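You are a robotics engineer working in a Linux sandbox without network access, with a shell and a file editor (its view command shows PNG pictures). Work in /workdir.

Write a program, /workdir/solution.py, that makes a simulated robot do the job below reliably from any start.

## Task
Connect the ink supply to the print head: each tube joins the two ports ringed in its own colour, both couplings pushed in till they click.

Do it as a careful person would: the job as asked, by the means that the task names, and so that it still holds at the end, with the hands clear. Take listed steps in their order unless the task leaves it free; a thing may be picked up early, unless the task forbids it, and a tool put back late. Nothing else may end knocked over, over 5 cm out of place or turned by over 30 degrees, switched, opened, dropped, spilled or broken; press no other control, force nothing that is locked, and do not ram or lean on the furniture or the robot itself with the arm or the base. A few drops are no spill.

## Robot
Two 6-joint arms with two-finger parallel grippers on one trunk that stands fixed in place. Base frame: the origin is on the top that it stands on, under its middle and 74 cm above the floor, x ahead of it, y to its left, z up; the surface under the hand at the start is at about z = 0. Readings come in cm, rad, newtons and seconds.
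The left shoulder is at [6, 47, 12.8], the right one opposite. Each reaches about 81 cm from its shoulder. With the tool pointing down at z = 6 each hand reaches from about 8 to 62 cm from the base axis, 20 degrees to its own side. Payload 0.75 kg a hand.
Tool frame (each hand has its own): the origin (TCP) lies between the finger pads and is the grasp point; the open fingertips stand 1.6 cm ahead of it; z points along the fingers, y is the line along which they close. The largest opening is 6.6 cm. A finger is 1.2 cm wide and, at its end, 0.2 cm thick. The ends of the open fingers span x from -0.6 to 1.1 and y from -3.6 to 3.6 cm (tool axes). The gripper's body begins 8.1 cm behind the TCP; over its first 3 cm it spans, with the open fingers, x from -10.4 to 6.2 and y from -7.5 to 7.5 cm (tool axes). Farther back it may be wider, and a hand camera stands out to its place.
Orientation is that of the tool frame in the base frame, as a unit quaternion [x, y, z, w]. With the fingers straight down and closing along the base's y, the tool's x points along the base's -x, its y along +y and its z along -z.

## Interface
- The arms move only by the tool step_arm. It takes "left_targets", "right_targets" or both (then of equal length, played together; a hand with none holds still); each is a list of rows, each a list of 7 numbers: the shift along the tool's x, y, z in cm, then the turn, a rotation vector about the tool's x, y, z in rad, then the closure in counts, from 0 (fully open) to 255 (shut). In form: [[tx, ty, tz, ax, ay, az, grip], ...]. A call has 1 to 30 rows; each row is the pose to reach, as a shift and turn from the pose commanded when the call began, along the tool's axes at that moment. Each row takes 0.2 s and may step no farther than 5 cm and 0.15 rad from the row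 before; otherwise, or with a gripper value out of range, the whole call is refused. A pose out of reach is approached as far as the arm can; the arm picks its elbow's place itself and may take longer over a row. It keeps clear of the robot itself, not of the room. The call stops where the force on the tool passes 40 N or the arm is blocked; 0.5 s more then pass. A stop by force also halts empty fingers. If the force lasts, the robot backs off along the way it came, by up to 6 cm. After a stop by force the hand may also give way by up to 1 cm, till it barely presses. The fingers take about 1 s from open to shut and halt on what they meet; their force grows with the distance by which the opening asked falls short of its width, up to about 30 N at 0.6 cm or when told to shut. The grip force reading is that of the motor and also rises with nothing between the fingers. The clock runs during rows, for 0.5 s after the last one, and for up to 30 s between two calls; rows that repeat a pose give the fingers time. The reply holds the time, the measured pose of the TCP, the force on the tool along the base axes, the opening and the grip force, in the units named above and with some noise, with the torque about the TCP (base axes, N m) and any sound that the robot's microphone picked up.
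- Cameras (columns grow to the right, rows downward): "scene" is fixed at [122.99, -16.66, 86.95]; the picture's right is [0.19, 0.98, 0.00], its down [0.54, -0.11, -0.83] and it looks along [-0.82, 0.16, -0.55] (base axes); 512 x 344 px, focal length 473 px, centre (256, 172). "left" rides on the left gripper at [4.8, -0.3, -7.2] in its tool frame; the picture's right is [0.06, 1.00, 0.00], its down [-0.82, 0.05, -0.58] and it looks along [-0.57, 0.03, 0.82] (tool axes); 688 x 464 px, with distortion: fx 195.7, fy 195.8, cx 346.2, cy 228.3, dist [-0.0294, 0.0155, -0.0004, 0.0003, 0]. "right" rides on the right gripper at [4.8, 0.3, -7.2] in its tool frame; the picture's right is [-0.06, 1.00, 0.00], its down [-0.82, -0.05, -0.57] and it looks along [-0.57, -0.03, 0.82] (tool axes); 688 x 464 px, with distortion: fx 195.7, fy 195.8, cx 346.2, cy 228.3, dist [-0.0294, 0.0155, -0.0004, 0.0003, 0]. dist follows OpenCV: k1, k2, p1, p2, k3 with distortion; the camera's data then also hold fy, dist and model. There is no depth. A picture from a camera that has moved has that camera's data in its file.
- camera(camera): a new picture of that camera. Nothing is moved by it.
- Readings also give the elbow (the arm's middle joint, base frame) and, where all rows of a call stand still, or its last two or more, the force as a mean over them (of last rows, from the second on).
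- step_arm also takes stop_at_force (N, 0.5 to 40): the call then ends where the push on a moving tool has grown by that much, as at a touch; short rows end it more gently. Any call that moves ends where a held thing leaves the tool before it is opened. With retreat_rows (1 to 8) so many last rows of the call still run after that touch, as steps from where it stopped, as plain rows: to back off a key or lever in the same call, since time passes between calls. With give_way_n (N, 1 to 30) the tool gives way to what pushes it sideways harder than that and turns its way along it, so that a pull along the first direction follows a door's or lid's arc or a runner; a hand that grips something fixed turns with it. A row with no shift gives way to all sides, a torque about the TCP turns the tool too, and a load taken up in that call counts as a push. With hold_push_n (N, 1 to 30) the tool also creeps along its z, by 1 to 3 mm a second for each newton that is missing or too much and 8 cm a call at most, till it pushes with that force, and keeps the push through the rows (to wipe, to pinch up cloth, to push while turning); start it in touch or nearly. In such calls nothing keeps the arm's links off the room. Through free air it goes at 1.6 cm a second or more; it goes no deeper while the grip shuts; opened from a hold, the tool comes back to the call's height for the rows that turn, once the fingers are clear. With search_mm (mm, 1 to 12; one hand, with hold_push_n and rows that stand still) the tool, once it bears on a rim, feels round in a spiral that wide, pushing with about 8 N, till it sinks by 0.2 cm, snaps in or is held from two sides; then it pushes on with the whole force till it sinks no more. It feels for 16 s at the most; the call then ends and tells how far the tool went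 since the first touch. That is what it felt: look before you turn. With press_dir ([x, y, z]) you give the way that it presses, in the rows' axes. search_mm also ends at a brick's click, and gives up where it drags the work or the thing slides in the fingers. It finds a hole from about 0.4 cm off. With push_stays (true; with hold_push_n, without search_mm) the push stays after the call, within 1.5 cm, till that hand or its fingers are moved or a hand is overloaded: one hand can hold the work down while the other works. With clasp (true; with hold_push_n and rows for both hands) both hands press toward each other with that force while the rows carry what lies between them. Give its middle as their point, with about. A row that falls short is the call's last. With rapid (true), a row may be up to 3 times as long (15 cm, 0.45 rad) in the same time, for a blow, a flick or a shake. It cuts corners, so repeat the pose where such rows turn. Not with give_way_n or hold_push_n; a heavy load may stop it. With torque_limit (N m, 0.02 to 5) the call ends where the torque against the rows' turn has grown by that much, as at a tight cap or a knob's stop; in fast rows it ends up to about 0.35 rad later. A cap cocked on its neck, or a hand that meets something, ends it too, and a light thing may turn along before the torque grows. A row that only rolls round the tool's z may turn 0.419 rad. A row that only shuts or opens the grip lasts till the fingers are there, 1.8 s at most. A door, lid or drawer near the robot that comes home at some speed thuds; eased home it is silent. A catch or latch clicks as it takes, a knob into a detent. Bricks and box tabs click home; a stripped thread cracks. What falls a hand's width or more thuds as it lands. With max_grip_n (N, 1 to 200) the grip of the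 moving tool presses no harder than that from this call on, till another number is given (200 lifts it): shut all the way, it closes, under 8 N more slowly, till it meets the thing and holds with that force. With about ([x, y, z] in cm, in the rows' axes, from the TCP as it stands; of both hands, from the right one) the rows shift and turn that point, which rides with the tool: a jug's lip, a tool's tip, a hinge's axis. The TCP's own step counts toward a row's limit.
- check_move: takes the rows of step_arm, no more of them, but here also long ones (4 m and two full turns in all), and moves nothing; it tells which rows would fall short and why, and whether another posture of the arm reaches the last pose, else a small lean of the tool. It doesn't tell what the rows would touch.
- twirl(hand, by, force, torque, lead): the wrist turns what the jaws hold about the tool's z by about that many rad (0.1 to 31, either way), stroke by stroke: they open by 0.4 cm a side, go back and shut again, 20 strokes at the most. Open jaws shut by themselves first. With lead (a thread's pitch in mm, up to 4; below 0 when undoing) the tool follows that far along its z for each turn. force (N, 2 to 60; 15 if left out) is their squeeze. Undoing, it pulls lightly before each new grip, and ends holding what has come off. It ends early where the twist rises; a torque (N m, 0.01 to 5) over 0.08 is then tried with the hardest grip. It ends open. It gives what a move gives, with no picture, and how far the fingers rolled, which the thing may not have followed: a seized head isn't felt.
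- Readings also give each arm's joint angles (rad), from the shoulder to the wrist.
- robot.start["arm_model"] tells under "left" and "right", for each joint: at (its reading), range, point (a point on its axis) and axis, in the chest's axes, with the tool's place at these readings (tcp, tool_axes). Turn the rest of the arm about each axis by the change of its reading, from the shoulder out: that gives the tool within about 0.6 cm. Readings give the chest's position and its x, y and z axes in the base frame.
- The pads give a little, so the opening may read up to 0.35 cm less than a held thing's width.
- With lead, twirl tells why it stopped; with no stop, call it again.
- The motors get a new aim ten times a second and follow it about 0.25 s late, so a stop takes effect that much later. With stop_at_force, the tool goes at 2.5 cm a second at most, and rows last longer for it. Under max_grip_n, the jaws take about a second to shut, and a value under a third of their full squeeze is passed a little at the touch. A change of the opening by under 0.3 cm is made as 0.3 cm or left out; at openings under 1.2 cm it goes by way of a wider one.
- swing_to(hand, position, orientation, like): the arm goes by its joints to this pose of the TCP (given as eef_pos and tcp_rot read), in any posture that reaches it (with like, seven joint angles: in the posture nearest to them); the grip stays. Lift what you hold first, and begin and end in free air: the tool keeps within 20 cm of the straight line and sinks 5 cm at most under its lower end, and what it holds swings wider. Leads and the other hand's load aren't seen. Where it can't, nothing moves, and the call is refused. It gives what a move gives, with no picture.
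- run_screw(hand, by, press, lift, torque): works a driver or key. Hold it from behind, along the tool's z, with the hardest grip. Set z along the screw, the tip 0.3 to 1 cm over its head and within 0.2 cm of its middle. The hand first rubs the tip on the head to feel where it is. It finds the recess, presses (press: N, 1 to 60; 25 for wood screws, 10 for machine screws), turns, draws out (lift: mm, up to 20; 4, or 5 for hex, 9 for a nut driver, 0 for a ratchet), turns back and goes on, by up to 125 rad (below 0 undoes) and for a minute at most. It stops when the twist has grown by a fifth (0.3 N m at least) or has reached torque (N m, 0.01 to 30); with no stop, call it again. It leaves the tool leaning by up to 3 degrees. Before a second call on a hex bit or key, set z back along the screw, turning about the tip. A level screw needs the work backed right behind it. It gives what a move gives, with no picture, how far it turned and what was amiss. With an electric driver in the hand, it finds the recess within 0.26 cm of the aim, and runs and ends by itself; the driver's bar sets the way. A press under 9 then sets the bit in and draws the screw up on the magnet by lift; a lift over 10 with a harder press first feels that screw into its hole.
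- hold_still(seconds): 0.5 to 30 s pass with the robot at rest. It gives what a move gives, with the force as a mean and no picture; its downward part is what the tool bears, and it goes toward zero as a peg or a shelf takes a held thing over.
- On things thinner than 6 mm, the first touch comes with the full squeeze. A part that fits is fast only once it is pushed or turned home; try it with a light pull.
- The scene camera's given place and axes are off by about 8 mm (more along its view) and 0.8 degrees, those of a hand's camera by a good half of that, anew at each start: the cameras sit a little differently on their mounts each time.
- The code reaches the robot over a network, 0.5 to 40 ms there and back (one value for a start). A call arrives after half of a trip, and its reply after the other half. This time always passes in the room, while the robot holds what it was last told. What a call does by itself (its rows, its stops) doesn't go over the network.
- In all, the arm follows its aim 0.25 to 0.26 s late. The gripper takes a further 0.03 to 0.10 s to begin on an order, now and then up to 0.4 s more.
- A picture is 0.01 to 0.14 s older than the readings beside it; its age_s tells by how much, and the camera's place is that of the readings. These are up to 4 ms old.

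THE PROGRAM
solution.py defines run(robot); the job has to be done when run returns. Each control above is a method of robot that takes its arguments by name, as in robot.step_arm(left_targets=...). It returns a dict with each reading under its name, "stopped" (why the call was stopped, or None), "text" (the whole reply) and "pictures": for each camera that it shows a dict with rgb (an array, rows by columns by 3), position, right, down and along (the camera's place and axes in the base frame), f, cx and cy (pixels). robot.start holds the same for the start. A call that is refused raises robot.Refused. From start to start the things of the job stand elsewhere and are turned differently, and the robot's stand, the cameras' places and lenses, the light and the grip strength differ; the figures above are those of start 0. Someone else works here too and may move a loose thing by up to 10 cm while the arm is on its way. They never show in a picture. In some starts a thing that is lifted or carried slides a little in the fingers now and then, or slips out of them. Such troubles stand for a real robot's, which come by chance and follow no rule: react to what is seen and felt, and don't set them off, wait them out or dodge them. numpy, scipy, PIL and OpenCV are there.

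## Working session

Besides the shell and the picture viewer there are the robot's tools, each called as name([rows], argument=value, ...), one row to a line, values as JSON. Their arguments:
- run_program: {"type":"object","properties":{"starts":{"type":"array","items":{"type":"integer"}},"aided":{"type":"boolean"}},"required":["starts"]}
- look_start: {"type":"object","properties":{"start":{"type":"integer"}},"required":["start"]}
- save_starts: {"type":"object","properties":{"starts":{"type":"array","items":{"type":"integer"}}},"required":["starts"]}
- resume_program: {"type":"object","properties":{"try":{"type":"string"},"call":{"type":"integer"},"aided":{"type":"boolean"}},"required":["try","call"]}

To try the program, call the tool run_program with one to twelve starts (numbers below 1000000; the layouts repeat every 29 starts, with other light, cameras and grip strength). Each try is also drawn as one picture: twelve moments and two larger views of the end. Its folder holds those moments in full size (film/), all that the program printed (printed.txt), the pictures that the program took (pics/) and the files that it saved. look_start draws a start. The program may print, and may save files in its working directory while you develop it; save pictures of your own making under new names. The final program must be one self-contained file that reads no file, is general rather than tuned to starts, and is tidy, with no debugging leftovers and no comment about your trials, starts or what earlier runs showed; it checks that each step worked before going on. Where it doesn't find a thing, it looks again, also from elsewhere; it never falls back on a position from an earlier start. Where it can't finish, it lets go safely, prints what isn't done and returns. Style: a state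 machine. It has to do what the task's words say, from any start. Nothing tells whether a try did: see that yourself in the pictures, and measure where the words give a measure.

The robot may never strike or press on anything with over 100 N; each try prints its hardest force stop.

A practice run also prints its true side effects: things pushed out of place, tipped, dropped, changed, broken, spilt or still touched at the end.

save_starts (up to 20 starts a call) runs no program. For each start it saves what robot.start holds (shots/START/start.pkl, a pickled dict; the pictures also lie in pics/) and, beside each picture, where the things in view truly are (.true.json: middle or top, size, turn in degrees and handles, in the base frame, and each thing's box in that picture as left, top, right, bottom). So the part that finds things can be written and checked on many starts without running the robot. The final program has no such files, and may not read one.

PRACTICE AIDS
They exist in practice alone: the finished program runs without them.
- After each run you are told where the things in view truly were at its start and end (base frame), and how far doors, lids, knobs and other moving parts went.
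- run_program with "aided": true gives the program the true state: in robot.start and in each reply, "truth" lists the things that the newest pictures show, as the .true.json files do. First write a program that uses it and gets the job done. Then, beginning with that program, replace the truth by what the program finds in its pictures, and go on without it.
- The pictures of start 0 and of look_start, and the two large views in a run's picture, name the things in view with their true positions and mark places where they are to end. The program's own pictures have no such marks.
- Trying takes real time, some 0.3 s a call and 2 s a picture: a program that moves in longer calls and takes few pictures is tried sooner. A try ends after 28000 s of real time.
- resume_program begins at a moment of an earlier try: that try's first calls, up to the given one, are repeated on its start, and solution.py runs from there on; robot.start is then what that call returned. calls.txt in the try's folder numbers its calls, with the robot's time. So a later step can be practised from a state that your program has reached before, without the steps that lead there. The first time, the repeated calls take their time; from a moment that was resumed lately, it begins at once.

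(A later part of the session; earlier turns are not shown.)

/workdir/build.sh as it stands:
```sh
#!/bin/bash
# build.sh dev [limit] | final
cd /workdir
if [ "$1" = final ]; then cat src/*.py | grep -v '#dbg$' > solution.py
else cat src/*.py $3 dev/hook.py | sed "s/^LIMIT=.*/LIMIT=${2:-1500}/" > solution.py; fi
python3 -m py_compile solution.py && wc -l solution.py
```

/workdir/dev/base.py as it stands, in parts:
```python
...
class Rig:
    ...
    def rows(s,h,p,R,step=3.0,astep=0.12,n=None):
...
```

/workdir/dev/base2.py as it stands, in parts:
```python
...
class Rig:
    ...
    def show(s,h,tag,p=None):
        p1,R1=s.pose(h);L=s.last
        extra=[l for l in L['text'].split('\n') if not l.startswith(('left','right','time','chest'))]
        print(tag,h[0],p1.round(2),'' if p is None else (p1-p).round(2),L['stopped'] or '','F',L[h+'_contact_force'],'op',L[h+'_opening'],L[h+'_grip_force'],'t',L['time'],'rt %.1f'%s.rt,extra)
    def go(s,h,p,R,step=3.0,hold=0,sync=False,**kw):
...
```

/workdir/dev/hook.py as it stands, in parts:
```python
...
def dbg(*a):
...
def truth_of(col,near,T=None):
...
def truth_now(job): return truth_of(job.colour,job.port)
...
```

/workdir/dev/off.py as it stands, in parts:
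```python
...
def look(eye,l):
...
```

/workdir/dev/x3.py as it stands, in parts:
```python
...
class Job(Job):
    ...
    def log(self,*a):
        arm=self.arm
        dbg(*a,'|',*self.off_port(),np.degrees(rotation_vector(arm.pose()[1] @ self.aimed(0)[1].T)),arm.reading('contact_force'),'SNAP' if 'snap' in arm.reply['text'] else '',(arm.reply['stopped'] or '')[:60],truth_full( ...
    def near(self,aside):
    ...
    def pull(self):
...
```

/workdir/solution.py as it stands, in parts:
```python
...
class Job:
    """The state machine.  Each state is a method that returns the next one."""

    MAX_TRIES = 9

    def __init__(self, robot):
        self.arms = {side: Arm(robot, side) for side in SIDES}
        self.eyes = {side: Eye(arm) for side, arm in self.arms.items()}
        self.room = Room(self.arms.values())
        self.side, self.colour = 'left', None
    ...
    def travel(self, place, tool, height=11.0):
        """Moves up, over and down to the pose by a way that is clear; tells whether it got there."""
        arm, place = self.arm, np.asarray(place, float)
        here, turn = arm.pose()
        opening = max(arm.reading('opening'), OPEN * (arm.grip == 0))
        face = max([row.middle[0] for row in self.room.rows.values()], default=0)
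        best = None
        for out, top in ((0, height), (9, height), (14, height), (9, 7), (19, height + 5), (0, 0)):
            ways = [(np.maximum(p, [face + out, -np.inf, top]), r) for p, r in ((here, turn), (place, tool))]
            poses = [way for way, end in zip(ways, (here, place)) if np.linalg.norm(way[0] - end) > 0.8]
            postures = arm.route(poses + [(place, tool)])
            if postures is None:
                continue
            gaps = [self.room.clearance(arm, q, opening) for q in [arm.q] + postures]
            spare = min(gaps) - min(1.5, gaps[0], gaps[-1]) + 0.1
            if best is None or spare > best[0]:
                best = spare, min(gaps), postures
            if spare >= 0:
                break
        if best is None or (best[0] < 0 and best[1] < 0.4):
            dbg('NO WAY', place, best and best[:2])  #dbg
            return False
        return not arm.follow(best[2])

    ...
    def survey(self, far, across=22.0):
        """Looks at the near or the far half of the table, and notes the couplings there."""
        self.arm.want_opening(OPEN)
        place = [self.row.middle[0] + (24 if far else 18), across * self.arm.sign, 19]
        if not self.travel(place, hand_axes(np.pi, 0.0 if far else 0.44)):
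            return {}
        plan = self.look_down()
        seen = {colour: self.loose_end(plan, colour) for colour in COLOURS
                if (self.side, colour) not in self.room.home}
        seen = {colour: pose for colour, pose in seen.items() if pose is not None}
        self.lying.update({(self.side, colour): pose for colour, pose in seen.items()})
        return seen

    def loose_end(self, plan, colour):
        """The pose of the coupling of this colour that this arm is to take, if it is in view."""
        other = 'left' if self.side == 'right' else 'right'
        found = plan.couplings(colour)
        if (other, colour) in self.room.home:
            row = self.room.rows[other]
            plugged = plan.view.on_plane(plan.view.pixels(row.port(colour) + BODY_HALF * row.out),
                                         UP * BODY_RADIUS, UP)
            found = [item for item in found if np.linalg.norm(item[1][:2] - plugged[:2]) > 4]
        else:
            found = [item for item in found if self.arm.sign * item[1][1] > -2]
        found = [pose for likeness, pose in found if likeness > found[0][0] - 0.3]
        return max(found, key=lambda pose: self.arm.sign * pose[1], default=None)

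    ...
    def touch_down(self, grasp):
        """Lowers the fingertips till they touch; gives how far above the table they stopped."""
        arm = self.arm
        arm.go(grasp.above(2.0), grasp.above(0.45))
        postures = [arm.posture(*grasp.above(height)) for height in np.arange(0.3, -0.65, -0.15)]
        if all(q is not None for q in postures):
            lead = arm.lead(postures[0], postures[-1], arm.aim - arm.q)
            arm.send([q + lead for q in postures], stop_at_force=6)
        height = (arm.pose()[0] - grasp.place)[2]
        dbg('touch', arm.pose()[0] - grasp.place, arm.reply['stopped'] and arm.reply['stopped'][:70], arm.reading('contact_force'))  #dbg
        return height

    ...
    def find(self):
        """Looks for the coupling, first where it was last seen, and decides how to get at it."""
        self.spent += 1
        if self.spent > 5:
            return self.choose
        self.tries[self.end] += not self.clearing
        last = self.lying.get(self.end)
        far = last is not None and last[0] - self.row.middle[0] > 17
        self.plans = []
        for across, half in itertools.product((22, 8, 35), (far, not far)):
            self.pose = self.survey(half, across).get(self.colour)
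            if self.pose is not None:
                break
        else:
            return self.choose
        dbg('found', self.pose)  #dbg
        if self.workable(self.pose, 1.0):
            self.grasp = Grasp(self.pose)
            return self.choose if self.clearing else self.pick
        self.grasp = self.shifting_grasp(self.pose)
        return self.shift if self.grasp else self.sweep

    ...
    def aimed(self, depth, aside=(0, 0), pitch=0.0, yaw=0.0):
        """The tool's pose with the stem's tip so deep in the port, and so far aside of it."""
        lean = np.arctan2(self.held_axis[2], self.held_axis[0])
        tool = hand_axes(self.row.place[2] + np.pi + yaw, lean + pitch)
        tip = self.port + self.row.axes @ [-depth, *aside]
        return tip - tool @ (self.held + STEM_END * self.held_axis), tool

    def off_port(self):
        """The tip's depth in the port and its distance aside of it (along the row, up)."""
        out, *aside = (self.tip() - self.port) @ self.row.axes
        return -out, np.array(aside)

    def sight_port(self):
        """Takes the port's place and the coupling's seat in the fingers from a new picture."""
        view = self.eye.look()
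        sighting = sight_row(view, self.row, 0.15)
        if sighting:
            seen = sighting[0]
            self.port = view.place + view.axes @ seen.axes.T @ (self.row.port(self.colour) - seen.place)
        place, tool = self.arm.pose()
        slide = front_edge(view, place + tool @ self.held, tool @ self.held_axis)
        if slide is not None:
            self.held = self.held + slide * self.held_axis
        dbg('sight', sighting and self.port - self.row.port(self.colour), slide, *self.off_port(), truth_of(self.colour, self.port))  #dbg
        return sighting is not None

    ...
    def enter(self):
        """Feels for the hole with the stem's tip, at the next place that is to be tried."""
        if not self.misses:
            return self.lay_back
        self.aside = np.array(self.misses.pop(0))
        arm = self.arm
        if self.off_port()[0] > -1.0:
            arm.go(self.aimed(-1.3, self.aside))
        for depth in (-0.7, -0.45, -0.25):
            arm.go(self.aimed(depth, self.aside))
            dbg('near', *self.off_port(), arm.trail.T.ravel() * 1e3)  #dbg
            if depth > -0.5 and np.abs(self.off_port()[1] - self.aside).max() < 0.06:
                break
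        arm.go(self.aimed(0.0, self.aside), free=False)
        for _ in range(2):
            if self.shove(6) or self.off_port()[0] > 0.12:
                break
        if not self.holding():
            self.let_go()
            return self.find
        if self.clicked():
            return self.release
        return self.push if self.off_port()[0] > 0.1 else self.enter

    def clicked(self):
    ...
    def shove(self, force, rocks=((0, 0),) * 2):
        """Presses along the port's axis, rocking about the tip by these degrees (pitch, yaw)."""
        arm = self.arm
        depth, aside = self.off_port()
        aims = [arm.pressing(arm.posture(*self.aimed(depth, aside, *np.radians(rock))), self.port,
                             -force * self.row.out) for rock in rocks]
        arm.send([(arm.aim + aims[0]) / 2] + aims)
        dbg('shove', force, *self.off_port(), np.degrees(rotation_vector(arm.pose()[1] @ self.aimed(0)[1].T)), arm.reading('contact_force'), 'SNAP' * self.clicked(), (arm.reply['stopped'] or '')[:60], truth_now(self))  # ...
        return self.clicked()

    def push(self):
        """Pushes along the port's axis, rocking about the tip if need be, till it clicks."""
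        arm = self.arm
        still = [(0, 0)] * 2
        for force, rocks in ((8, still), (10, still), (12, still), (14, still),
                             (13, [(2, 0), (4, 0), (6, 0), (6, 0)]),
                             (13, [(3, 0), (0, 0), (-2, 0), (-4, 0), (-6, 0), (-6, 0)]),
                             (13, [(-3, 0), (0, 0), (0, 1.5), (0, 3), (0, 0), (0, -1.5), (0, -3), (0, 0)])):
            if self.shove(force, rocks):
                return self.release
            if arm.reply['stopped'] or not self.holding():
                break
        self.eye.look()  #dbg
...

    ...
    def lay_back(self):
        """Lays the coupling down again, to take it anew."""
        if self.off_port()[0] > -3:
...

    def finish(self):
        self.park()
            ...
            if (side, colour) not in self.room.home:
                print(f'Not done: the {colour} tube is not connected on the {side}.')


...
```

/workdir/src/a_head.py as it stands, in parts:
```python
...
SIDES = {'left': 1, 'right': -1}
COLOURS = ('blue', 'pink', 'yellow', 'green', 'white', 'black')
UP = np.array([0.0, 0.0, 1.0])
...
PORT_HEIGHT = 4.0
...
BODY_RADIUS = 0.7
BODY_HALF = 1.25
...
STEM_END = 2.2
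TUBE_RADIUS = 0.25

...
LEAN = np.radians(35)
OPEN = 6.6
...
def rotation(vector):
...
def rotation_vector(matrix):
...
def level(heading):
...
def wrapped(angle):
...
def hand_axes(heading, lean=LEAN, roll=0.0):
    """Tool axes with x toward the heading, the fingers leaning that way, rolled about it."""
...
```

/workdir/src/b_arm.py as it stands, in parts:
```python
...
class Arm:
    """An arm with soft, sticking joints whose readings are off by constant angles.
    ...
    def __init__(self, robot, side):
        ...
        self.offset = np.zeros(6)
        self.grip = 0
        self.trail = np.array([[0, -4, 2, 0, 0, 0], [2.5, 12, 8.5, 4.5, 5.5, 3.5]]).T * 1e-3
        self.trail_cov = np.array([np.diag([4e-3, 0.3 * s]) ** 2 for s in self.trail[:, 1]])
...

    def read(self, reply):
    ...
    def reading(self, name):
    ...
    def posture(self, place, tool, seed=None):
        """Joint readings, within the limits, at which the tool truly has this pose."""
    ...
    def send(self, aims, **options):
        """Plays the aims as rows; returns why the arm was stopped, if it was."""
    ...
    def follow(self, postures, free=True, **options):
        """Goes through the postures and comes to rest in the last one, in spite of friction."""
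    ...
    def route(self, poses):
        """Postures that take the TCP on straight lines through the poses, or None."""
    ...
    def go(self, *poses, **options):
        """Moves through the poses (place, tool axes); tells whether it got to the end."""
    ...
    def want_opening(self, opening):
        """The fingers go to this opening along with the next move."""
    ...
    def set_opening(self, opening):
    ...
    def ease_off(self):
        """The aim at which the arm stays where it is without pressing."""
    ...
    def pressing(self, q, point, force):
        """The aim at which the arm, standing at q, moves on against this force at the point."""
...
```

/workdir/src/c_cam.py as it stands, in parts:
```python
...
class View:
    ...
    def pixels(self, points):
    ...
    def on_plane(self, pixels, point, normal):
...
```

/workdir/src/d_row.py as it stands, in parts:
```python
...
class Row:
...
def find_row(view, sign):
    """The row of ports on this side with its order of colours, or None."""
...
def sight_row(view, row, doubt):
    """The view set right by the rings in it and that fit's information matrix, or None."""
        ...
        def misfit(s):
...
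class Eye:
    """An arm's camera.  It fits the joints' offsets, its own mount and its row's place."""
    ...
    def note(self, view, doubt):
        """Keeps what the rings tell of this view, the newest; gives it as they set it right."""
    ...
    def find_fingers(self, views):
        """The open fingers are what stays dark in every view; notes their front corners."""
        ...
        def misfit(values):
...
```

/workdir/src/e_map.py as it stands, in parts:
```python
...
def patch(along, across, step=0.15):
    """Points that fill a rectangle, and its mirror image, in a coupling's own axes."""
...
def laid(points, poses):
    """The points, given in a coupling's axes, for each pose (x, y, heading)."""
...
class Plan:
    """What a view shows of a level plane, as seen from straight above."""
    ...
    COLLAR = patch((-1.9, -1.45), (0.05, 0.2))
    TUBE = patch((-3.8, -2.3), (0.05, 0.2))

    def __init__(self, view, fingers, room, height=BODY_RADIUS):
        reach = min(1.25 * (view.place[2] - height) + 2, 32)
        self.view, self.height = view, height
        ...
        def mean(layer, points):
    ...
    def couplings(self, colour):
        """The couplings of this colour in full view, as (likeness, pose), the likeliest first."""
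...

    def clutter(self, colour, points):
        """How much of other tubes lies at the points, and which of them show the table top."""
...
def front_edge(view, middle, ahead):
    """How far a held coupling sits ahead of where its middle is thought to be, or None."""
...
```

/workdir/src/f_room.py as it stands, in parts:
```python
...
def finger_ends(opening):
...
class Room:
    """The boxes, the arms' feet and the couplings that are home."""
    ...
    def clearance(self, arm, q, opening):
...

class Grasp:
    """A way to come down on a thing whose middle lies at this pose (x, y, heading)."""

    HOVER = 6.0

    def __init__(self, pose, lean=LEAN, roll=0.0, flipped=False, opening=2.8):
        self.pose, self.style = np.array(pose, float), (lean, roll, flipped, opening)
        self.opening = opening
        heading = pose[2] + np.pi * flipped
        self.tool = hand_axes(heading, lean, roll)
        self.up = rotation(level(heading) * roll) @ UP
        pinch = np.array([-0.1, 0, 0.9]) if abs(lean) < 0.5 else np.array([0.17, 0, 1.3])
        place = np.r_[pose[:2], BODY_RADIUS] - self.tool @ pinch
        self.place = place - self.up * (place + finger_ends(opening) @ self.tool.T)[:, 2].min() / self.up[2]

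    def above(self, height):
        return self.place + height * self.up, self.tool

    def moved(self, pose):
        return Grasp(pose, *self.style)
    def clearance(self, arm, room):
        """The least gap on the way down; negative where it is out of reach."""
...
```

```bash
cd /workdir && cp -r src src_017 && python3 - <<'EOF'
import re
def sub(path, old, new, count=1):
    s=open(path).read(); assert old in s, (path, old[:50]); open(path,'w').write(s.replace(old,new,count))

# --- Grasp
s=open('src/f_room.py').read()
i=s.index('class Grasp:')
s=s[:i]+'''class Grasp:
    """A way to come down on a thing whose middle lies at this pose (x, y, heading).

    The fingertips go down to the table, or, in a shallow grasp, stay above other tubes.
    """

    HOVER = 6.0

    def __init__(self, pose, lean=LEAN, roll=0.0, flipped=False, opening=2.8, shallow=False):
        self.pose, self.style = np.array(pose, float), (lean, roll, flipped, opening, shallow)
        self.opening, self.shallow = opening, shallow
        heading = pose[2] + np.pi * flipped
        self.tool = hand_axes(heading, lean, roll)
        self.up = rotation(level(heading) * roll) @ UP
        place = np.r_[pose[:2], BODY_RADIUS] - self.tool @ [0.17, 0, 1.3]
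        spare = (place + finger_ends(opening) @ self.tool.T)[:, 2].min()
        self.place = place - self.up * (min(spare, 0) if shallow else spare) / self.up[2]

'''+s[s.index('    def above(self, height):'):]
open('src/f_room.py','w').write(s)

# --- Plan.stretches
sub('src/e_map.py','''    TUBE = patch((-3.8, -2.3), (0.05, 0.2))
''','''    TUBE = patch((-3.8, -2.3), (0.05, 0.2))
    LINE = patch((-1.2, 1.2), (0.06, 0.06), 0.3)
    VERGES = patch((-1.2, 1.2), (0.5, 0.8), 0.3)
''')
sub('src/e_map.py','''    def clutter(self, colour, points):''','''    def stretches(self, colour):
        """Poses along the middle of the tube of this colour."""
        line = cv2.GaussianBlur(self.scores[colour], (0, 0), 0.2 / self.STEP)
        crest = (line > 0.4) & ((line >= ndimage.maximum_filter1d(line, 5, 0))
                                | (line >= ndimage.maximum_filter1d(line, 5, 1)))
        spots = self.origin + np.argwhere(crest)[::3, ::-1][:1500] * self.STEP
        if not len(spots):
            return np.zeros((0, 3))
        poses = np.array([[[*spot, h] for h in np.arange(0, np.pi, np.pi / 20)] for spot in spots])
        fit = (self.read(self.scores[colour], laid(self.LINE, poses)).mean(-1)
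               - 2 * self.read(self.scores[colour], laid(self.VERGES, poses)).mean(-1))
        return poses[np.arange(len(spots)), fit.argmax(1)][fit.max(1) > 0.6]

    def clutter(self, colour, points):''')
sub('src/b_arm.py','''        self.grip = 0
''','''        self.floor = 0.0
        self.grip = 0
''')
EOF
cat > src/g_job.py <<'EOF'


# ---------------------------------------------------------------- the job

class Job:
    """The state machine.  Each state is a method that returns the next one."""

    VISITS, LOOKS_PER_VISIT = 3, 7
    BETWEEN_FINGERS = patch((-1.5, 0.9), (0.85, 1.6))
    AROUND = patch((-2.7, 2.4), (0.15, 2.0), 0.3)
    BEHIND = patch((-7.0, -3.0), (0.15, 0.5), 0.3)

    def __init__(self, robot):
        self.arms = {side: Arm(robot, side) for side in SIDES}
        self.eyes = {side: Eye(arm) for side, arm in self.arms.items()}
        self.room = Room(self.arms.values())
        self.side, self.colour = 'right', None
        self.plans, self.lying = [], {}
        self.to_clear, self.order, self.clearing = [], [], False
        self.visits, self.looks = collections.Counter(), 0
        self.pose = self.grasp = self.port = self.held = self.held_axis = None
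        self.aims, self.aside, self.pitch, self.jams = [], np.zeros(2), 0.0, 0

    def run(self):
        state = self.calibrate
        while state:
            dbg('STATE', state.__name__, self.side, self.colour)  #dbg
            state = state()

    # ------------------------------------------------------------ the arm at work

    @property
    def arm(self):
        return self.arms[self.side]

    @property
    def eye(self):
        return self.eyes[self.side]

    @property
    def row(self):
        return self.room.rows[self.side]

    @property
    def end(self):
        return self.side, self.colour

    def travel(self, place, tool, height=11.0):
        """Moves up, over and down to the pose by a way that is clear; tells whether it got there."""
        arm, place = self.arm, np.asarray(place, float)
        here, turn = arm.pose()
        opening = max(arm.reading('opening'), OPEN * (arm.grip == 0))
        face = max([row.middle[0] for row in self.room.rows.values()], default=0)
        best = None
        for out, top in ((0, height), (9, height), (14, height), (9, 7), (19, height + 5), (0, 0)):
            ways = [(np.maximum(p, [face + out, -np.inf, top]), r) for p, r in ((here, turn), (place, tool))]
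            poses = [way for way, end in zip(ways, (here, place)) if np.linalg.norm(way[0] - end) > 0.8]
            postures = arm.route(poses + [(place, tool)])
            if postures is None:
                continue
            gaps = [self.room.clearance(arm, q, opening) for q in [arm.q] + postures]
            spare = min(gaps) - min(1.5, gaps[0], gaps[-1]) + 0.1
            if best is None or spare > best[0]:
                best = spare, min(gaps), postures
            if spare >= 0:
                break
        if best is None or (best[0] < 0 and best[1] < 0.4):
            dbg('NO WAY', place, best and best[:2])  #dbg
            return False
        return not arm.follow(best[2])

    def park(self):
        self.arm.want_opening(OPEN)
        foot = self.arm.chain.points[0]
        return self.travel([foot[0] + 24, foot[1] - 3 * self.arm.sign, 22], hand_axes(np.pi, 0.35))

    def take_turn(self, side):
        if side != self.side:
            self.park()
            self.side, self.plans = side, []

    # ------------------------------------------------------------ looking

    def look_down(self):
        plan = Plan(self.eye.look(), self.eye.fingers, self.room)
        self.plans.insert(0, plan)
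        return plan

    def survey(self, far, across=24.0):
        """Looks at the near or the far half of the table, and notes the couplings there."""
        self.arm.want_opening(OPEN)
        place = [self.row.middle[0] + (24 if far else 18), across * self.arm.sign, 19]
        if not self.travel(place, hand_axes(np.pi, 0.0 if far else 0.44)):
            return {}
        plan = self.look_down()
        seen = {colour: self.loose_end(plan, colour) for colour in COLOURS
                if (self.side, colour) not in self.room.home}
        seen = {colour: pose for colour, pose in seen.items() if pose is not None}
        self.lying.update({(self.side, colour): pose for colour, pose in seen.items()})
        return seen

    def other_port(self, colour):
        """The port that holds the other end of this tube, if that is home."""
        other = 'left' if self.side == 'right' else 'right'
        return self.room.rows[other].port(colour) if (other, colour) in self.room.home else None

    def loose_end(self, plan, colour):
        """The pose of the coupling of this colour that this arm is to take, if it is in view."""
        found, port = plan.couplings(colour), self.other_port(colour)
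        if port is None:
            found = [item for item in found if self.arm.sign * item[1][1] > -2]
        else:
            plugged = plan.view.on_plane(plan.view.pixels(port + BODY_HALF * self.row.out),
                                         UP * BODY_RADIUS, UP)
            found = [item for item in found if np.linalg.norm(item[1][:2] - plugged[:2]) > 4]
        found = [pose for likeness, pose in found if likeness > found[0][0] - 0.3]
        return max(found, key=lambda pose: self.arm.sign * pose[1], default=None)

    def clutter(self, zone, poses):
        """The share of the zone about each pose that other tubes cover; unseen places count some."""
        points = laid(zone, poses)
        amount = np.full(points.shape[:-1], 0.2)
        for plan in reversed(self.plans):
            others, seen = plan.clutter(self.colour, points)
            amount[seen] = others[seen]
        return amount.mean(-1)

    def hover(self, sighted):
        """Hovers over the grasp and sets it by the poses sighted from there; False if that fails."""
        for _ in range(3):
            if not self.travel(*self.grasp.above(Grasp.HOVER)):
                return False
            poses = sighted(self.look_down())
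            if not len(poses):
                return False
            change = poses[0] - self.grasp.pose
            dbg('close', poses[0], change, self.clutter(self.BETWEEN_FINGERS, poses[0][None]))  #dbg
            self.grasp = self.grasp.moved(poses[0])
            if self.grasp.clearance(self.arm, self.room) < 0.4:
                return False
            if np.linalg.norm(change[:2]) < 2 and abs(wrapped(change[2])) < 0.35:
                return True
        return False

    def near_couplings(self, plan):
        poses = [pose for _, pose in plan.couplings(self.colour)
                 if np.linalg.norm(pose[:2] - self.grasp.pose[:2]) < 11]
        if poses:
            self.pose = self.lying[self.end] = poses[0]
        return poses

    def near_stretches(self, plan):
        poses = plan.stretches(self.colour)
        poses[:, 2] = self.grasp.pose[2] + wrapped(2 * (poses[:, 2] - self.grasp.pose[2])) / 2
        return poses[np.argsort(np.linalg.norm(poses[:, :2] - self.grasp.pose[:2], axis=1))]

    # ------------------------------------------------------------ planning

    def workable(self, pose, margin):
        """Whether the coupling can be taken there in the way that suits the ports."""
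        return Grasp(pose).clearance(self.arm, self.room) > margin

    def outward(self, poses):
        """How far out on this arm's side of the two boxes the poses lie."""
        return self.arm.sign * (poses[..., 1] - np.mean([row.middle[1] for row in self.room.rows.values()]))

    def in_the_way(self, pose):
        """Whether tubes that are connected before this one may come to lie on the coupling."""
        return self.colour != self.order[0] and self.outward(pose) < 19 and pose[0] - self.row.middle[0] < 24

    def upright_grasp(self, pose, opening, shallow):
        """The most upright grasp that can take the thing at this pose, or None."""
        styles = sorted(itertools.product((0, 15, -15, 30), (0, 8, -8, 16, -16, 24, -24), (False, True)),
                        key=lambda s: 0.7 * abs(s[0]) + abs(s[1]) + 3 * s[2])
        for lean, roll, flipped in styles:
            grasp = Grasp(pose, np.radians(lean), np.radians(roll), flipped, opening, shallow)
            if grasp.clearance(self.arm, self.room) > 0.7:
                return grasp
        return None

    def free_spot(self, grasp, least_move, best_outward=26.0):
        """The grasp moved to a clear place where the tube lets its end lie well, or None."""
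        pose = grasp.pose
        anchor = pose[:2] - 16 * level(pose[2])[:2]
        out, across = np.meshgrid(np.arange(8, 27.5, 0.4), np.arange(6, 40, 1.0))
        spots = np.column_stack([self.row.middle[0] + out.ravel(), self.arm.sign * across.ravel()])
        spans, moves = (np.linalg.norm(spots - point, axis=1) for point in (anchor, pose[:2]))
        poses = np.column_stack([spots, np.arctan2(*(spots - anchor).T[::-1])])
        fit = (moves >= least_move) & (moves < 24)
        port = self.other_port(self.colour)
        if port is not None:
            exit_ = (port + 5 * self.row.out)[:2]
            reach = max(TUBE_LENGTH - 6 + best_outward - 26, np.linalg.norm(pose[:2] - exit_))
            fit &= np.linalg.norm(spots - exit_, axis=1) < reach
        poses, spans, moves = poses[fit], spans[fit], moves[fit]
        if not len(poses):
            return None
        costs = (30 * self.clutter(self.AROUND, poses) + 5 * self.clutter(self.BEHIND, poses)
                 + 0.04 * moves + 0.1 * np.abs(self.outward(poses) - best_outward)
                 + 0.2 * (14 - spans).clip(0) + 1.5 * (np.abs(wrapped(poses[:, 2] - pose[2])) - 0.7).clip(0))
        for i in np.argsort(costs)[:400]:
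            if self.workable(poses[i], 2.0) and grasp.moved(poses[i]).clearance(self.arm, self.room) > 1:
                dbg('spot', poses[i], costs[i])  #dbg
                return grasp.moved(poses[i])
        return None

    # ------------------------------------------------------------ taking and putting

    def touch_down(self, grasp):
        """Lowers the fingertips till they touch; gives how far above the table they stopped."""
        arm = self.arm
        arm.go(grasp.above(2.0), grasp.above(arm.floor + 0.55))
        postures = [arm.posture(*grasp.above(arm.floor + height)) for height in np.arange(0.4, -0.85, -0.15)]
        if all(q is not None for q in postures):
            lead = arm.lead(postures[0], postures[-1], arm.aim - arm.q)
            arm.send([q + lead for q in postures], stop_at_force=6)
        height = (arm.pose()[0] - grasp.place)[2]
        dbg('touch', arm.pose()[0] - grasp.place, arm.reply['stopped'] and arm.reply['stopped'][:70], arm.reading('contact_force'))  #dbg
        return height

    def take(self, grasp):
        """Comes down and shuts the fingers; gives the width of what they hold."""
        arm = self.arm
        arm.want_opening(grasp.opening)
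        if grasp.shallow:
            arm.go(grasp.above(2.0), grasp.above(arm.floor + 0.4))
            arm.go(grasp.above(arm.floor))
            arm.set_opening(0)
        else:
            self.touch_down(grasp)
            arm.want_opening(0)
            arm.send([arm.ease_off()] * 3)
        arm.set_opening(0)
        dbg('took', (arm.pose()[0] - grasp.place)[2] - arm.floor, arm.reading('opening'), arm.reading('grip_force'), arm.pose()[0] - grasp.place)  #dbg
        return arm.reading('opening')

    def holding(self):
        return 0.95 < self.arm.reading('opening') < 1.6

    def let_go(self, up=UP):
        self.arm.set_opening(2.4)
        place, tool = self.arm.pose()
        self.arm.go((place + 5 * up, tool))

    def put_down(self, spot):
        if self.travel(*spot.above(2.5), height=5) and self.arm.reading('opening') > 0.05:
            self.arm.go(spot.above(self.arm.floor + 0.2))
        dbg('put', self.arm.reading('opening'))  #dbg
        self.let_go(spot.up)
        self.lying[self.end] = spot.pose

    # ------------------------------------------------------------ at the port

    def aimed(self, depth, aside=(0, 0), pitch=0.0, yaw=0.0):
        """The tool's pose with the stem's tip so deep in the port, and so far aside of it."""
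        lean = np.arctan2(self.held_axis[2], self.held_axis[0])
        tool = hand_axes(self.row.place[2] + np.pi + yaw, lean + self.pitch + pitch)
        tip = self.port + self.row.axes @ [-depth, *aside]
        return tip - tool @ (self.held + STEM_END * self.held_axis), tool

    def off_port(self):
        """The tip's depth in the port and its distance aside of it (along the row, up)."""
        place, tool = self.arm.pose()
        out, *aside = (place + tool @ (self.held + STEM_END * self.held_axis) - self.port) @ self.row.axes
        return -out, np.array(aside)

    def sight_port(self):
        """Takes the port's place and the coupling's seat in the fingers from a new picture."""
        view = self.eye.look()
        sighting = sight_row(view, self.row, 0.15)
        if sighting:
            seen, port = sighting[0], self.row.port(self.colour)
            error = view.place + view.axes @ seen.axes.T @ (port - seen.place) - port
            self.port = port + self.row.along * (error @ self.row.along)
        place, tool = self.arm.pose()
        slide = front_edge(view, place + tool @ self.held, tool @ self.held_axis)
        if slide is not None:
            self.held = self.held + slide * self.held_axis
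        dbg('sight', sighting and error, slide, *self.off_port(), self.arm.reading('opening'), truth_of(self.colour, self.port))  #dbg

    def shove(self, force, rocks=((0, 0),) * 2):
        """Presses along the port's axis, rocking about the tip by these degrees (pitch, yaw).

        Tells whether it clicked.
        """
        arm = self.arm
        depth, aside = self.off_port()
        postures = [arm.posture(*self.aimed(depth, aside, *np.radians(rock))) for rock in rocks]
        aims = [arm.pressing(q, self.port, -force * self.row.out) for q in postures if q is not None]
        if not aims:
            return False
        arm.send([(arm.aim + aims[0]) / 2] + aims)
        dbg('shove', force, *self.off_port(), np.degrees(rotation_vector(arm.pose()[1] @ self.aimed(0)[1].T)), arm.reading('contact_force'), 'SNAP' * ('snap' in arm.reply['text']), (arm.reply['stopped'] or '')[:60], truth_now(self))  #dbg
        return 'snap' in arm.reply['text']

    def relax(self):
        self.arm.send([(self.arm.aim + self.arm.ease_off()) / 2, self.arm.ease_off()])

    # ------------------------------------------------------------ states

    def calibrate(self):
        """Each arm finds its row of ports and learns its own errors from the rings and the table."""
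        self.take_turn('right' if self.room.rows else 'left')
        arm, eye, views = self.arm, self.eye, []
        for x, y, z in ((33, 16, 17), (30, 12, 14), (30, 21, 14), (38, 16, 22), (35, 8, 16)):
            self.travel([x, y * arm.sign, z], hand_axes(np.pi))
            views.append(eye.look())
            eye.row = find_row(views[-1], arm.sign)
            if eye.row and eye.note(views[-1], 1.0):
                break
        else:
            print(f'No ports were found on the {self.side}.')
            return self.finish
        eye.fit()
        self.room.rows[self.side] = row = eye.row
        for out, along, z, turn in ((13, 3, 11, -0.7), (10, 8, 9, -0.2), (13, 4, 7, -1.0),
                                    (8, -8, 8, 0), (13, -6, 7, 0.9), (6.5, 6, 7, 0), (18, 6, 19, 0)):
            place = row.middle + row.axes @ [out, along * arm.sign, z - PORT_HEIGHT]
            if self.travel(place, hand_axes(np.pi + turn * arm.sign), height=0):
                views.append(eye.look())
                if eye.note(views[-1], 1.0):
                    eye.fit()
        eye.find_fingers(views)
        eye.fit()
        dbg('calib', len(eye.sightings), np.degrees(arm.offset), eye.mount[:3], row.place, eye.misfit.std())  #dbg
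        if len(eye.sightings) < 4:
            print(f'The {self.side} arm saw too little of its ports.')
            return self.finish
        return self.feel_table

    def feel_table(self):
        """Notes where the couplings lie, and at what reading the fingertips meet the table."""
        arm, heights = self.arm, []
        self.survey(far=False)
        self.survey(far=True)
        for out in (12, 22):
            wish = np.array([self.row.middle[0] + out, 20 * arm.sign, arm.sign * np.pi / 2])
            poses = wish + np.array(list(itertools.product(np.arange(-3, 3.1, 0.5), range(-12, 21), [0])))
            costs = (self.clutter(patch((-1.2, 1.2), (0.1, 1.3), 0.3), poses)
                     + 0.001 * np.linalg.norm(poses - wish, axis=1))
            grasp = Grasp(poses[costs.argmin()], 0.0, opening=1.3)
            arm.want_opening(grasp.opening)
            if self.travel(*grasp.above(3), height=5):
                heights.append(self.touch_down(grasp))
                arm.go(grasp.above(5))
        arm.floor = min(np.mean(heights), min(heights) + 0.1) if heights else 0.0
        return self.calibrate if len(self.room.rows) < len(SIDES) else self.make_order

    def make_order(self):
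        """The tube nearest to the boxes goes first; before that, ill-placed ends are moved."""
        def out(end):
            pose = self.lying.get(end)
            return 15 if pose is None else pose[0] - self.room.rows[end[0]].middle[0]

        self.order = sorted(COLOURS, key=lambda colour: sum(out((side, colour)) for side in SIDES))
        middle = np.mean([row.middle[1] for row in self.room.rows.values()])
        self.to_clear = sorted((end for end in itertools.product(SIDES, COLOURS) if end not in self.lying
                                or out(end) < 9 or abs(self.lying[end][1] - middle) < 19),
                               key=lambda end: (end[0] != self.side, -out(end)))
        dbg('order', self.to_clear, self.order, self.lying)  #dbg
        return self.choose

    def choose(self):
        self.clearing = bool(self.to_clear)
        if self.clearing:
            side, self.colour = self.to_clear.pop(0)
        else:
            ends = [(side, colour) for colour in self.order
                    for side in sorted(SIDES, key=lambda side: side != self.side)
                    if (side, colour) not in self.room.home and self.visits[side, colour] < self.VISITS]
            if not ends:
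                return self.finish
            side, self.colour = min(ends, key=lambda end: self.visits[end])
            self.visits[side, self.colour] += 1
        self.take_turn(side)
        self.looks = 0
        return self.find

    def find(self):
        """Looks for the coupling, first where it was last seen, and decides how to get at it."""
        self.looks += 1
        if self.looks > self.LOOKS_PER_VISIT:
            return self.choose
        last = self.lying.get(self.end)
        far = last is not None and last[0] - self.row.middle[0] > 17
        self.plans = []
        for across, half in itertools.product((24, 8, 36), (far, not far)):
            self.pose = self.survey(half, across).get(self.colour)
            if self.pose is not None:
                break
        else:
            return self.tug
        dbg('found', self.pose)  #dbg
        if not self.workable(self.pose, 1.0):
            return self.shift
        if self.clearing:
            return self.shift if self.looks < 3 and self.in_the_way(self.pose) else self.choose
        return self.pick

    def shift(self):
        """Takes the coupling by its upper half, clear of other tubes, and moves it to a free spot."""
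        self.grasp = self.upright_grasp(self.pose, 2.3, shallow=True)
        if self.grasp is None or self.looks % 3 == 0:
            return self.tug
        self.survey(far=self.plans[-1].view.axes[0, 2] < 0)
        if not self.hover(self.near_couplings):
            return self.find
        dbg('style', np.degrees(self.grasp.style[:2]), self.grasp.style[2])  #dbg
        spot = self.free_spot(self.grasp, 1.5 * self.looks)
        if spot is None:
            return self.tug
        if self.take(self.grasp) > 0.9:
            self.arm.go(self.grasp.above(3.0))
            self.put_down(spot)
        else:
            self.let_go(self.grasp.up)
        return self.find

    def tug(self):
        """Draws a coupling that is hidden or out of reach into the open by its tube."""
        goal = self.lying.get(self.end, self.row.port(self.colour))[:2]
        poses = np.vstack([np.zeros((0, 3))] + [plan.stretches(self.colour) for plan in self.plans])
        apart = np.linalg.norm(poses[:, :2] - goal, axis=1)
        poses, apart = poses[apart > 3.8], apart[apart > 3.8]
        if not len(poses):
            return self.find
        toward = goal - poses[:, :2] + [0, 3 * self.arm.sign]
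        poses[:, 2] += np.pi * (np.cos(poses[:, 2] - np.arctan2(toward[:, 1], toward[:, 0])) < 0)
        costs = (np.abs(apart - 3 - 0.5 * self.looks) + 80 * self.clutter(self.AROUND * 0.6, poses)
                 + 2 * (self.row.middle[0] + 4 - poses[:, 0]).clip(0))
        for i in np.argsort(costs)[:40:2]:
            self.grasp = self.upright_grasp(poses[i], 1.7, shallow=False)
            if self.grasp:
                break
        else:
            return self.find
        dbg('tug', self.grasp.pose, np.degrees(self.grasp.style[:2]), self.grasp.style[2])  #dbg
        if not self.hover(self.near_stretches):
            return self.find
        spot = self.free_spot(self.grasp, 6.0, 26.0 - min(apart[i], 12))
        if spot is None:
            return self.find
        if self.take(self.grasp) > 0.05:
            self.arm.go(self.grasp.above(3.0))
            self.put_down(spot)
        else:
            self.let_go(self.grasp.up)
        return self.find

    def pick(self):
        """Takes the coupling deep between the fingers and notes how it sits there."""
        self.grasp = Grasp(self.pose)
        if not self.hover(self.near_couplings):
            return self.find
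        choosy = self.looks < 5
        if choosy and self.clutter(self.BETWEEN_FINGERS, self.pose[None])[0] > 0.025:
            return self.shift
        if not 1.0 < self.take(self.grasp) < (1.36 if choosy else 1.6):
            self.let_go()
            return self.find if self.looks % 2 else self.shift
        place, tool = self.arm.pose()
        ahead = level(np.arctan2(tool[1, 0], tool[0, 0]))
        middle = place + ahead * ((np.r_[self.pose[:2], 0] - place) @ ahead)
        middle[2] = BODY_RADIUS
        middle += ahead * (front_edge(self.eye.look(), middle, ahead) or 0)
        self.held = tool.T @ (middle - place) * [1, 0, 1]
        self.held_axis = tool.T @ ahead * [1, 0, 1]
        dbg('held', self.held, self.held_axis, truth_of(self.colour, middle))  #dbg
        self.arm.go((place + 1.5 * UP, tool), (place + 5 * UP - 1.5 * ahead, tool))
        return self.carry

    def carry(self):
        self.port, self.pitch, self.jams = self.row.port(self.colour), 0.0, 0
        arrived = self.holding() and self.travel(*self.aimed(-3.2, (0, 1.2)), height=8)
        if not self.holding():
            return self.lost
        if not arrived:
            return self.lay_back
        self.arm.go(self.aimed(-1.6))
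        self.sight_port()
        self.aims = [(0, 0), (0, -0.3), (0, 0.3), (0, 0.6), (0, -0.6), (0.25, 0), (-0.25, 0)]
        return self.enter

    def enter(self):
        """Feels for the hole with the stem's tip, at the next place that is to be tried."""
        if not self.aims:
            return self.lay_back
        self.aside = np.array(self.aims.pop(0))
        arm = self.arm
        if self.off_port()[0] > -1.0:
            arm.go(self.aimed(-1.3, self.aside))
        for depth in (-0.7, -0.45, -0.25):
            arm.go(self.aimed(depth, self.aside))
            dbg('near', *self.off_port(), arm.trail.T.ravel() * 1e3)  #dbg
            if depth > -0.5 and np.abs(self.off_port()[1] - self.aside).max() < 0.06:
                break
        arm.go(self.aimed(0.0, self.aside), free=False)
        for _ in range(2):
            if self.shove(6):
                return self.try_latch
            if not self.holding():
                return self.lost
            if self.off_port()[0] > 0.12:
                return self.push
        return self.enter

    def push(self):
        """Pushes along the port's axis, rocking about the tip if need be, till it clicks."""
        still = [(0, 0)] * 2
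        for force, least_depth, rocks in (
                (8, 0, still), (10, 0.1, still), (12, 0.27, still), (14, 0.35, still),
                (13, 0.4, [(2, 0), (4, 0), (6, 0), (6, 0)]),
                (13, 0.4, [(3, 0), (0, 0), (-2, 0), (-4, 0), (-6, 0), (-6, 0)]),
                (14, 0.4, [(-3, 0), (0, 0), (0, 1.5), (0, 3), (0, 0), (0, -1.5), (0, -3), (0, 0)]),
                (17, 0.5, still)):
            if self.off_port()[0] < least_depth or self.arm.reply['stopped'] or not self.holding():
                break
            if self.shove(force, rocks):
                return self.try_latch
        self.eye.look()  #dbg
        return self.try_latch if self.off_port()[0] > 0.8 else self.back_out

    def try_latch(self):
        """A latched coupling withstands a light pull."""
        self.relax()
        depth = self.off_port()[0]
        for _ in range(3):
            self.shove(-3)
        if self.holding() and self.off_port()[0] > depth - 0.45:
            return self.release
        return self.back_out

    def back_out(self):
        """After a jam, draws the stem out and sets it at another slant."""
        self.relax()
        self.arm.go(self.aimed(-1.6, self.aside), free=False)
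        if not self.holding():
            return self.lost
        self.sight_port()
        self.jams += 1
        if self.jams > 2:
            return self.lay_back
        self.pitch = -self.pitch or np.copysign(0.12, self.aside[1])
        self.aims = [self.aside] + [aim for aim in ((0, 0), (0, 0.3), (0, -0.3)) if aim != tuple(self.aside)]
        return self.enter

    def release(self):
        arm = self.arm
        self.relax()
        self.room.home.add(self.end)
        arm.set_opening(2.3)
        place, tool = arm.pose()
        arm.go((place + 1.5 * UP + 0.5 * self.row.out, tool), (place + 6 * UP + 3 * self.row.out, tool))
        dbg('HOME', self.end, truth_now(self))  #dbg
        return self.choose

    def lay_back(self):
        """Lays the coupling down again, to take it anew."""
        if self.off_port()[0] > -3:
            self.arm.go(self.aimed(-3.2, (0, 1.2)))
        spot = self.free_spot(self.grasp, 3.0) or self.grasp
        self.travel(*spot.above(5), height=8)
        self.put_down(spot)
        return self.find

    def lost(self):
        """The coupling has left the fingers."""
        self.lying[self.end] = np.r_[self.arm.pose()[0][:2], 0]
        self.relax()
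        self.let_go(UP + 0.4 * self.row.out)
        return self.find

    def finish(self):
        self.park()
        for side, colour in itertools.product(SIDES, COLOURS):
            if (side, colour) not in self.room.home:
                print(f'Not done: the {colour} tube is not connected on the {side}.')


def run(robot):
    Job(robot).run()
EOF
sed -i 's/^TUBE_RADIUS = 0.25/TUBE_LENGTH = 48.5/' src/a_head.py; grep -n TUBE_RADIUS src/*.py; ./build.sh dev 1100
python3 - <<'EOF'
import sys; sys.path.insert(0,'/workdir/dev')
from off import *
# check sign conventions
t=hand_axes(np.pi,LEAN); ax=t.T@level(np.pi)
print('held axis',ax,'lean',np.degrees(np.arctan2(ax[2],ax[0])))
t2=hand_axes(np.pi,LEAN+0.12); print('pitch + gives axis',t2@ax)
EOF
```

```text
1475 solution.py
held axis [ 0.82 -0.    0.57] lean 35.0
pitch + gives axis [-0.99  0.    0.12]
```

```bash
cd /workdir && cat > dev/ed.py <<'EOF'
def sub(path, old, new):
    path='/workdir/src/'+path
    s=open(path).read(); assert s.count(old)==1, (path, s.count(old), old[:60]); open(path,'w').write(s.replace(old,new))
def between(path, a, b, new):
    path='/workdir/src/'+path
    s=open(path).read(); i=s.index(a); j=s.index(b,i) if b else len(s); open(path,'w').write(s[:i]+new+s[j:])
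EOF
python3 - <<'EOF'
import sys; sys.path.insert(0,'/workdir/dev')
from ed import *
between('g_job.py','    def survey(self','    def other_port','''    def survey(self, across=24.0):
        """Looks at the near and the far half of the table; notes and gives the couplings there."""
        self.arm.want_opening(OPEN)
        plans = []
        for out, lean in ((18, 0.44), (24, 0.0)):
            place = [self.row.middle[0] + out, across * self.arm.sign, 19]
            if self.travel(place, hand_axes(np.pi, lean)):
                plans.append(self.look_down())
        seen = {(self.side, colour): self.loose_end(plans, colour) for colour in COLOURS}
        seen = {end: pose for end, pose in seen.items() if pose is not None and end not in self.room.home}
        self.lying.update(seen)
        return seen

''')
between('g_job.py','    def loose_end(self','    def clutter','''    def loose_end(self, plans, colour):
        """The pose of the coupling of this colour that this arm is to take, if it is in view."""
        port, found = self.other_port(colour), []
        for plan in plans:
            for likeness, pose in plan.couplings(colour):
                if port is None:
                    mine = self.arm.sign * pose[1] > -2
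                else:
                    pixel = plan.view.pixels(port + BODY_HALF * self.row.out)
                    mine = np.linalg.norm(plan.view.on_plane(pixel, UP * BODY_RADIUS, UP)[:2] - pose[:2]) > 4
                if mine:
                    found.append((likeness + 0.01 * self.arm.sign * pose[1], pose))
        return max(found, key=lambda item: item[0], default=(0, None))[1]

''')
sub('g_job.py','''        self.survey(far=False)
        self.survey(far=True)
''','''        self.survey()
''')
between('g_job.py','''        """Looks for the coupling, first''','''        dbg('found\'''','''        """Looks for the coupling and decides how to get at it."""
        self.looks += 1
        if self.looks > self.LOOKS_PER_VISIT:
            return self.choose
        self.plans = []
        for across in (24, 8, 36):
            self.pose = self.survey(across).get(self.end)
            if self.pose is not None:
                break
        else:
            return self.tug
''')
sub('g_job.py','''        self.survey(far=self.plans[-1].view.axes[0, 2] < 0)
''','')
EOF
./build.sh dev 1100
```

```text
1473 solution.py
```

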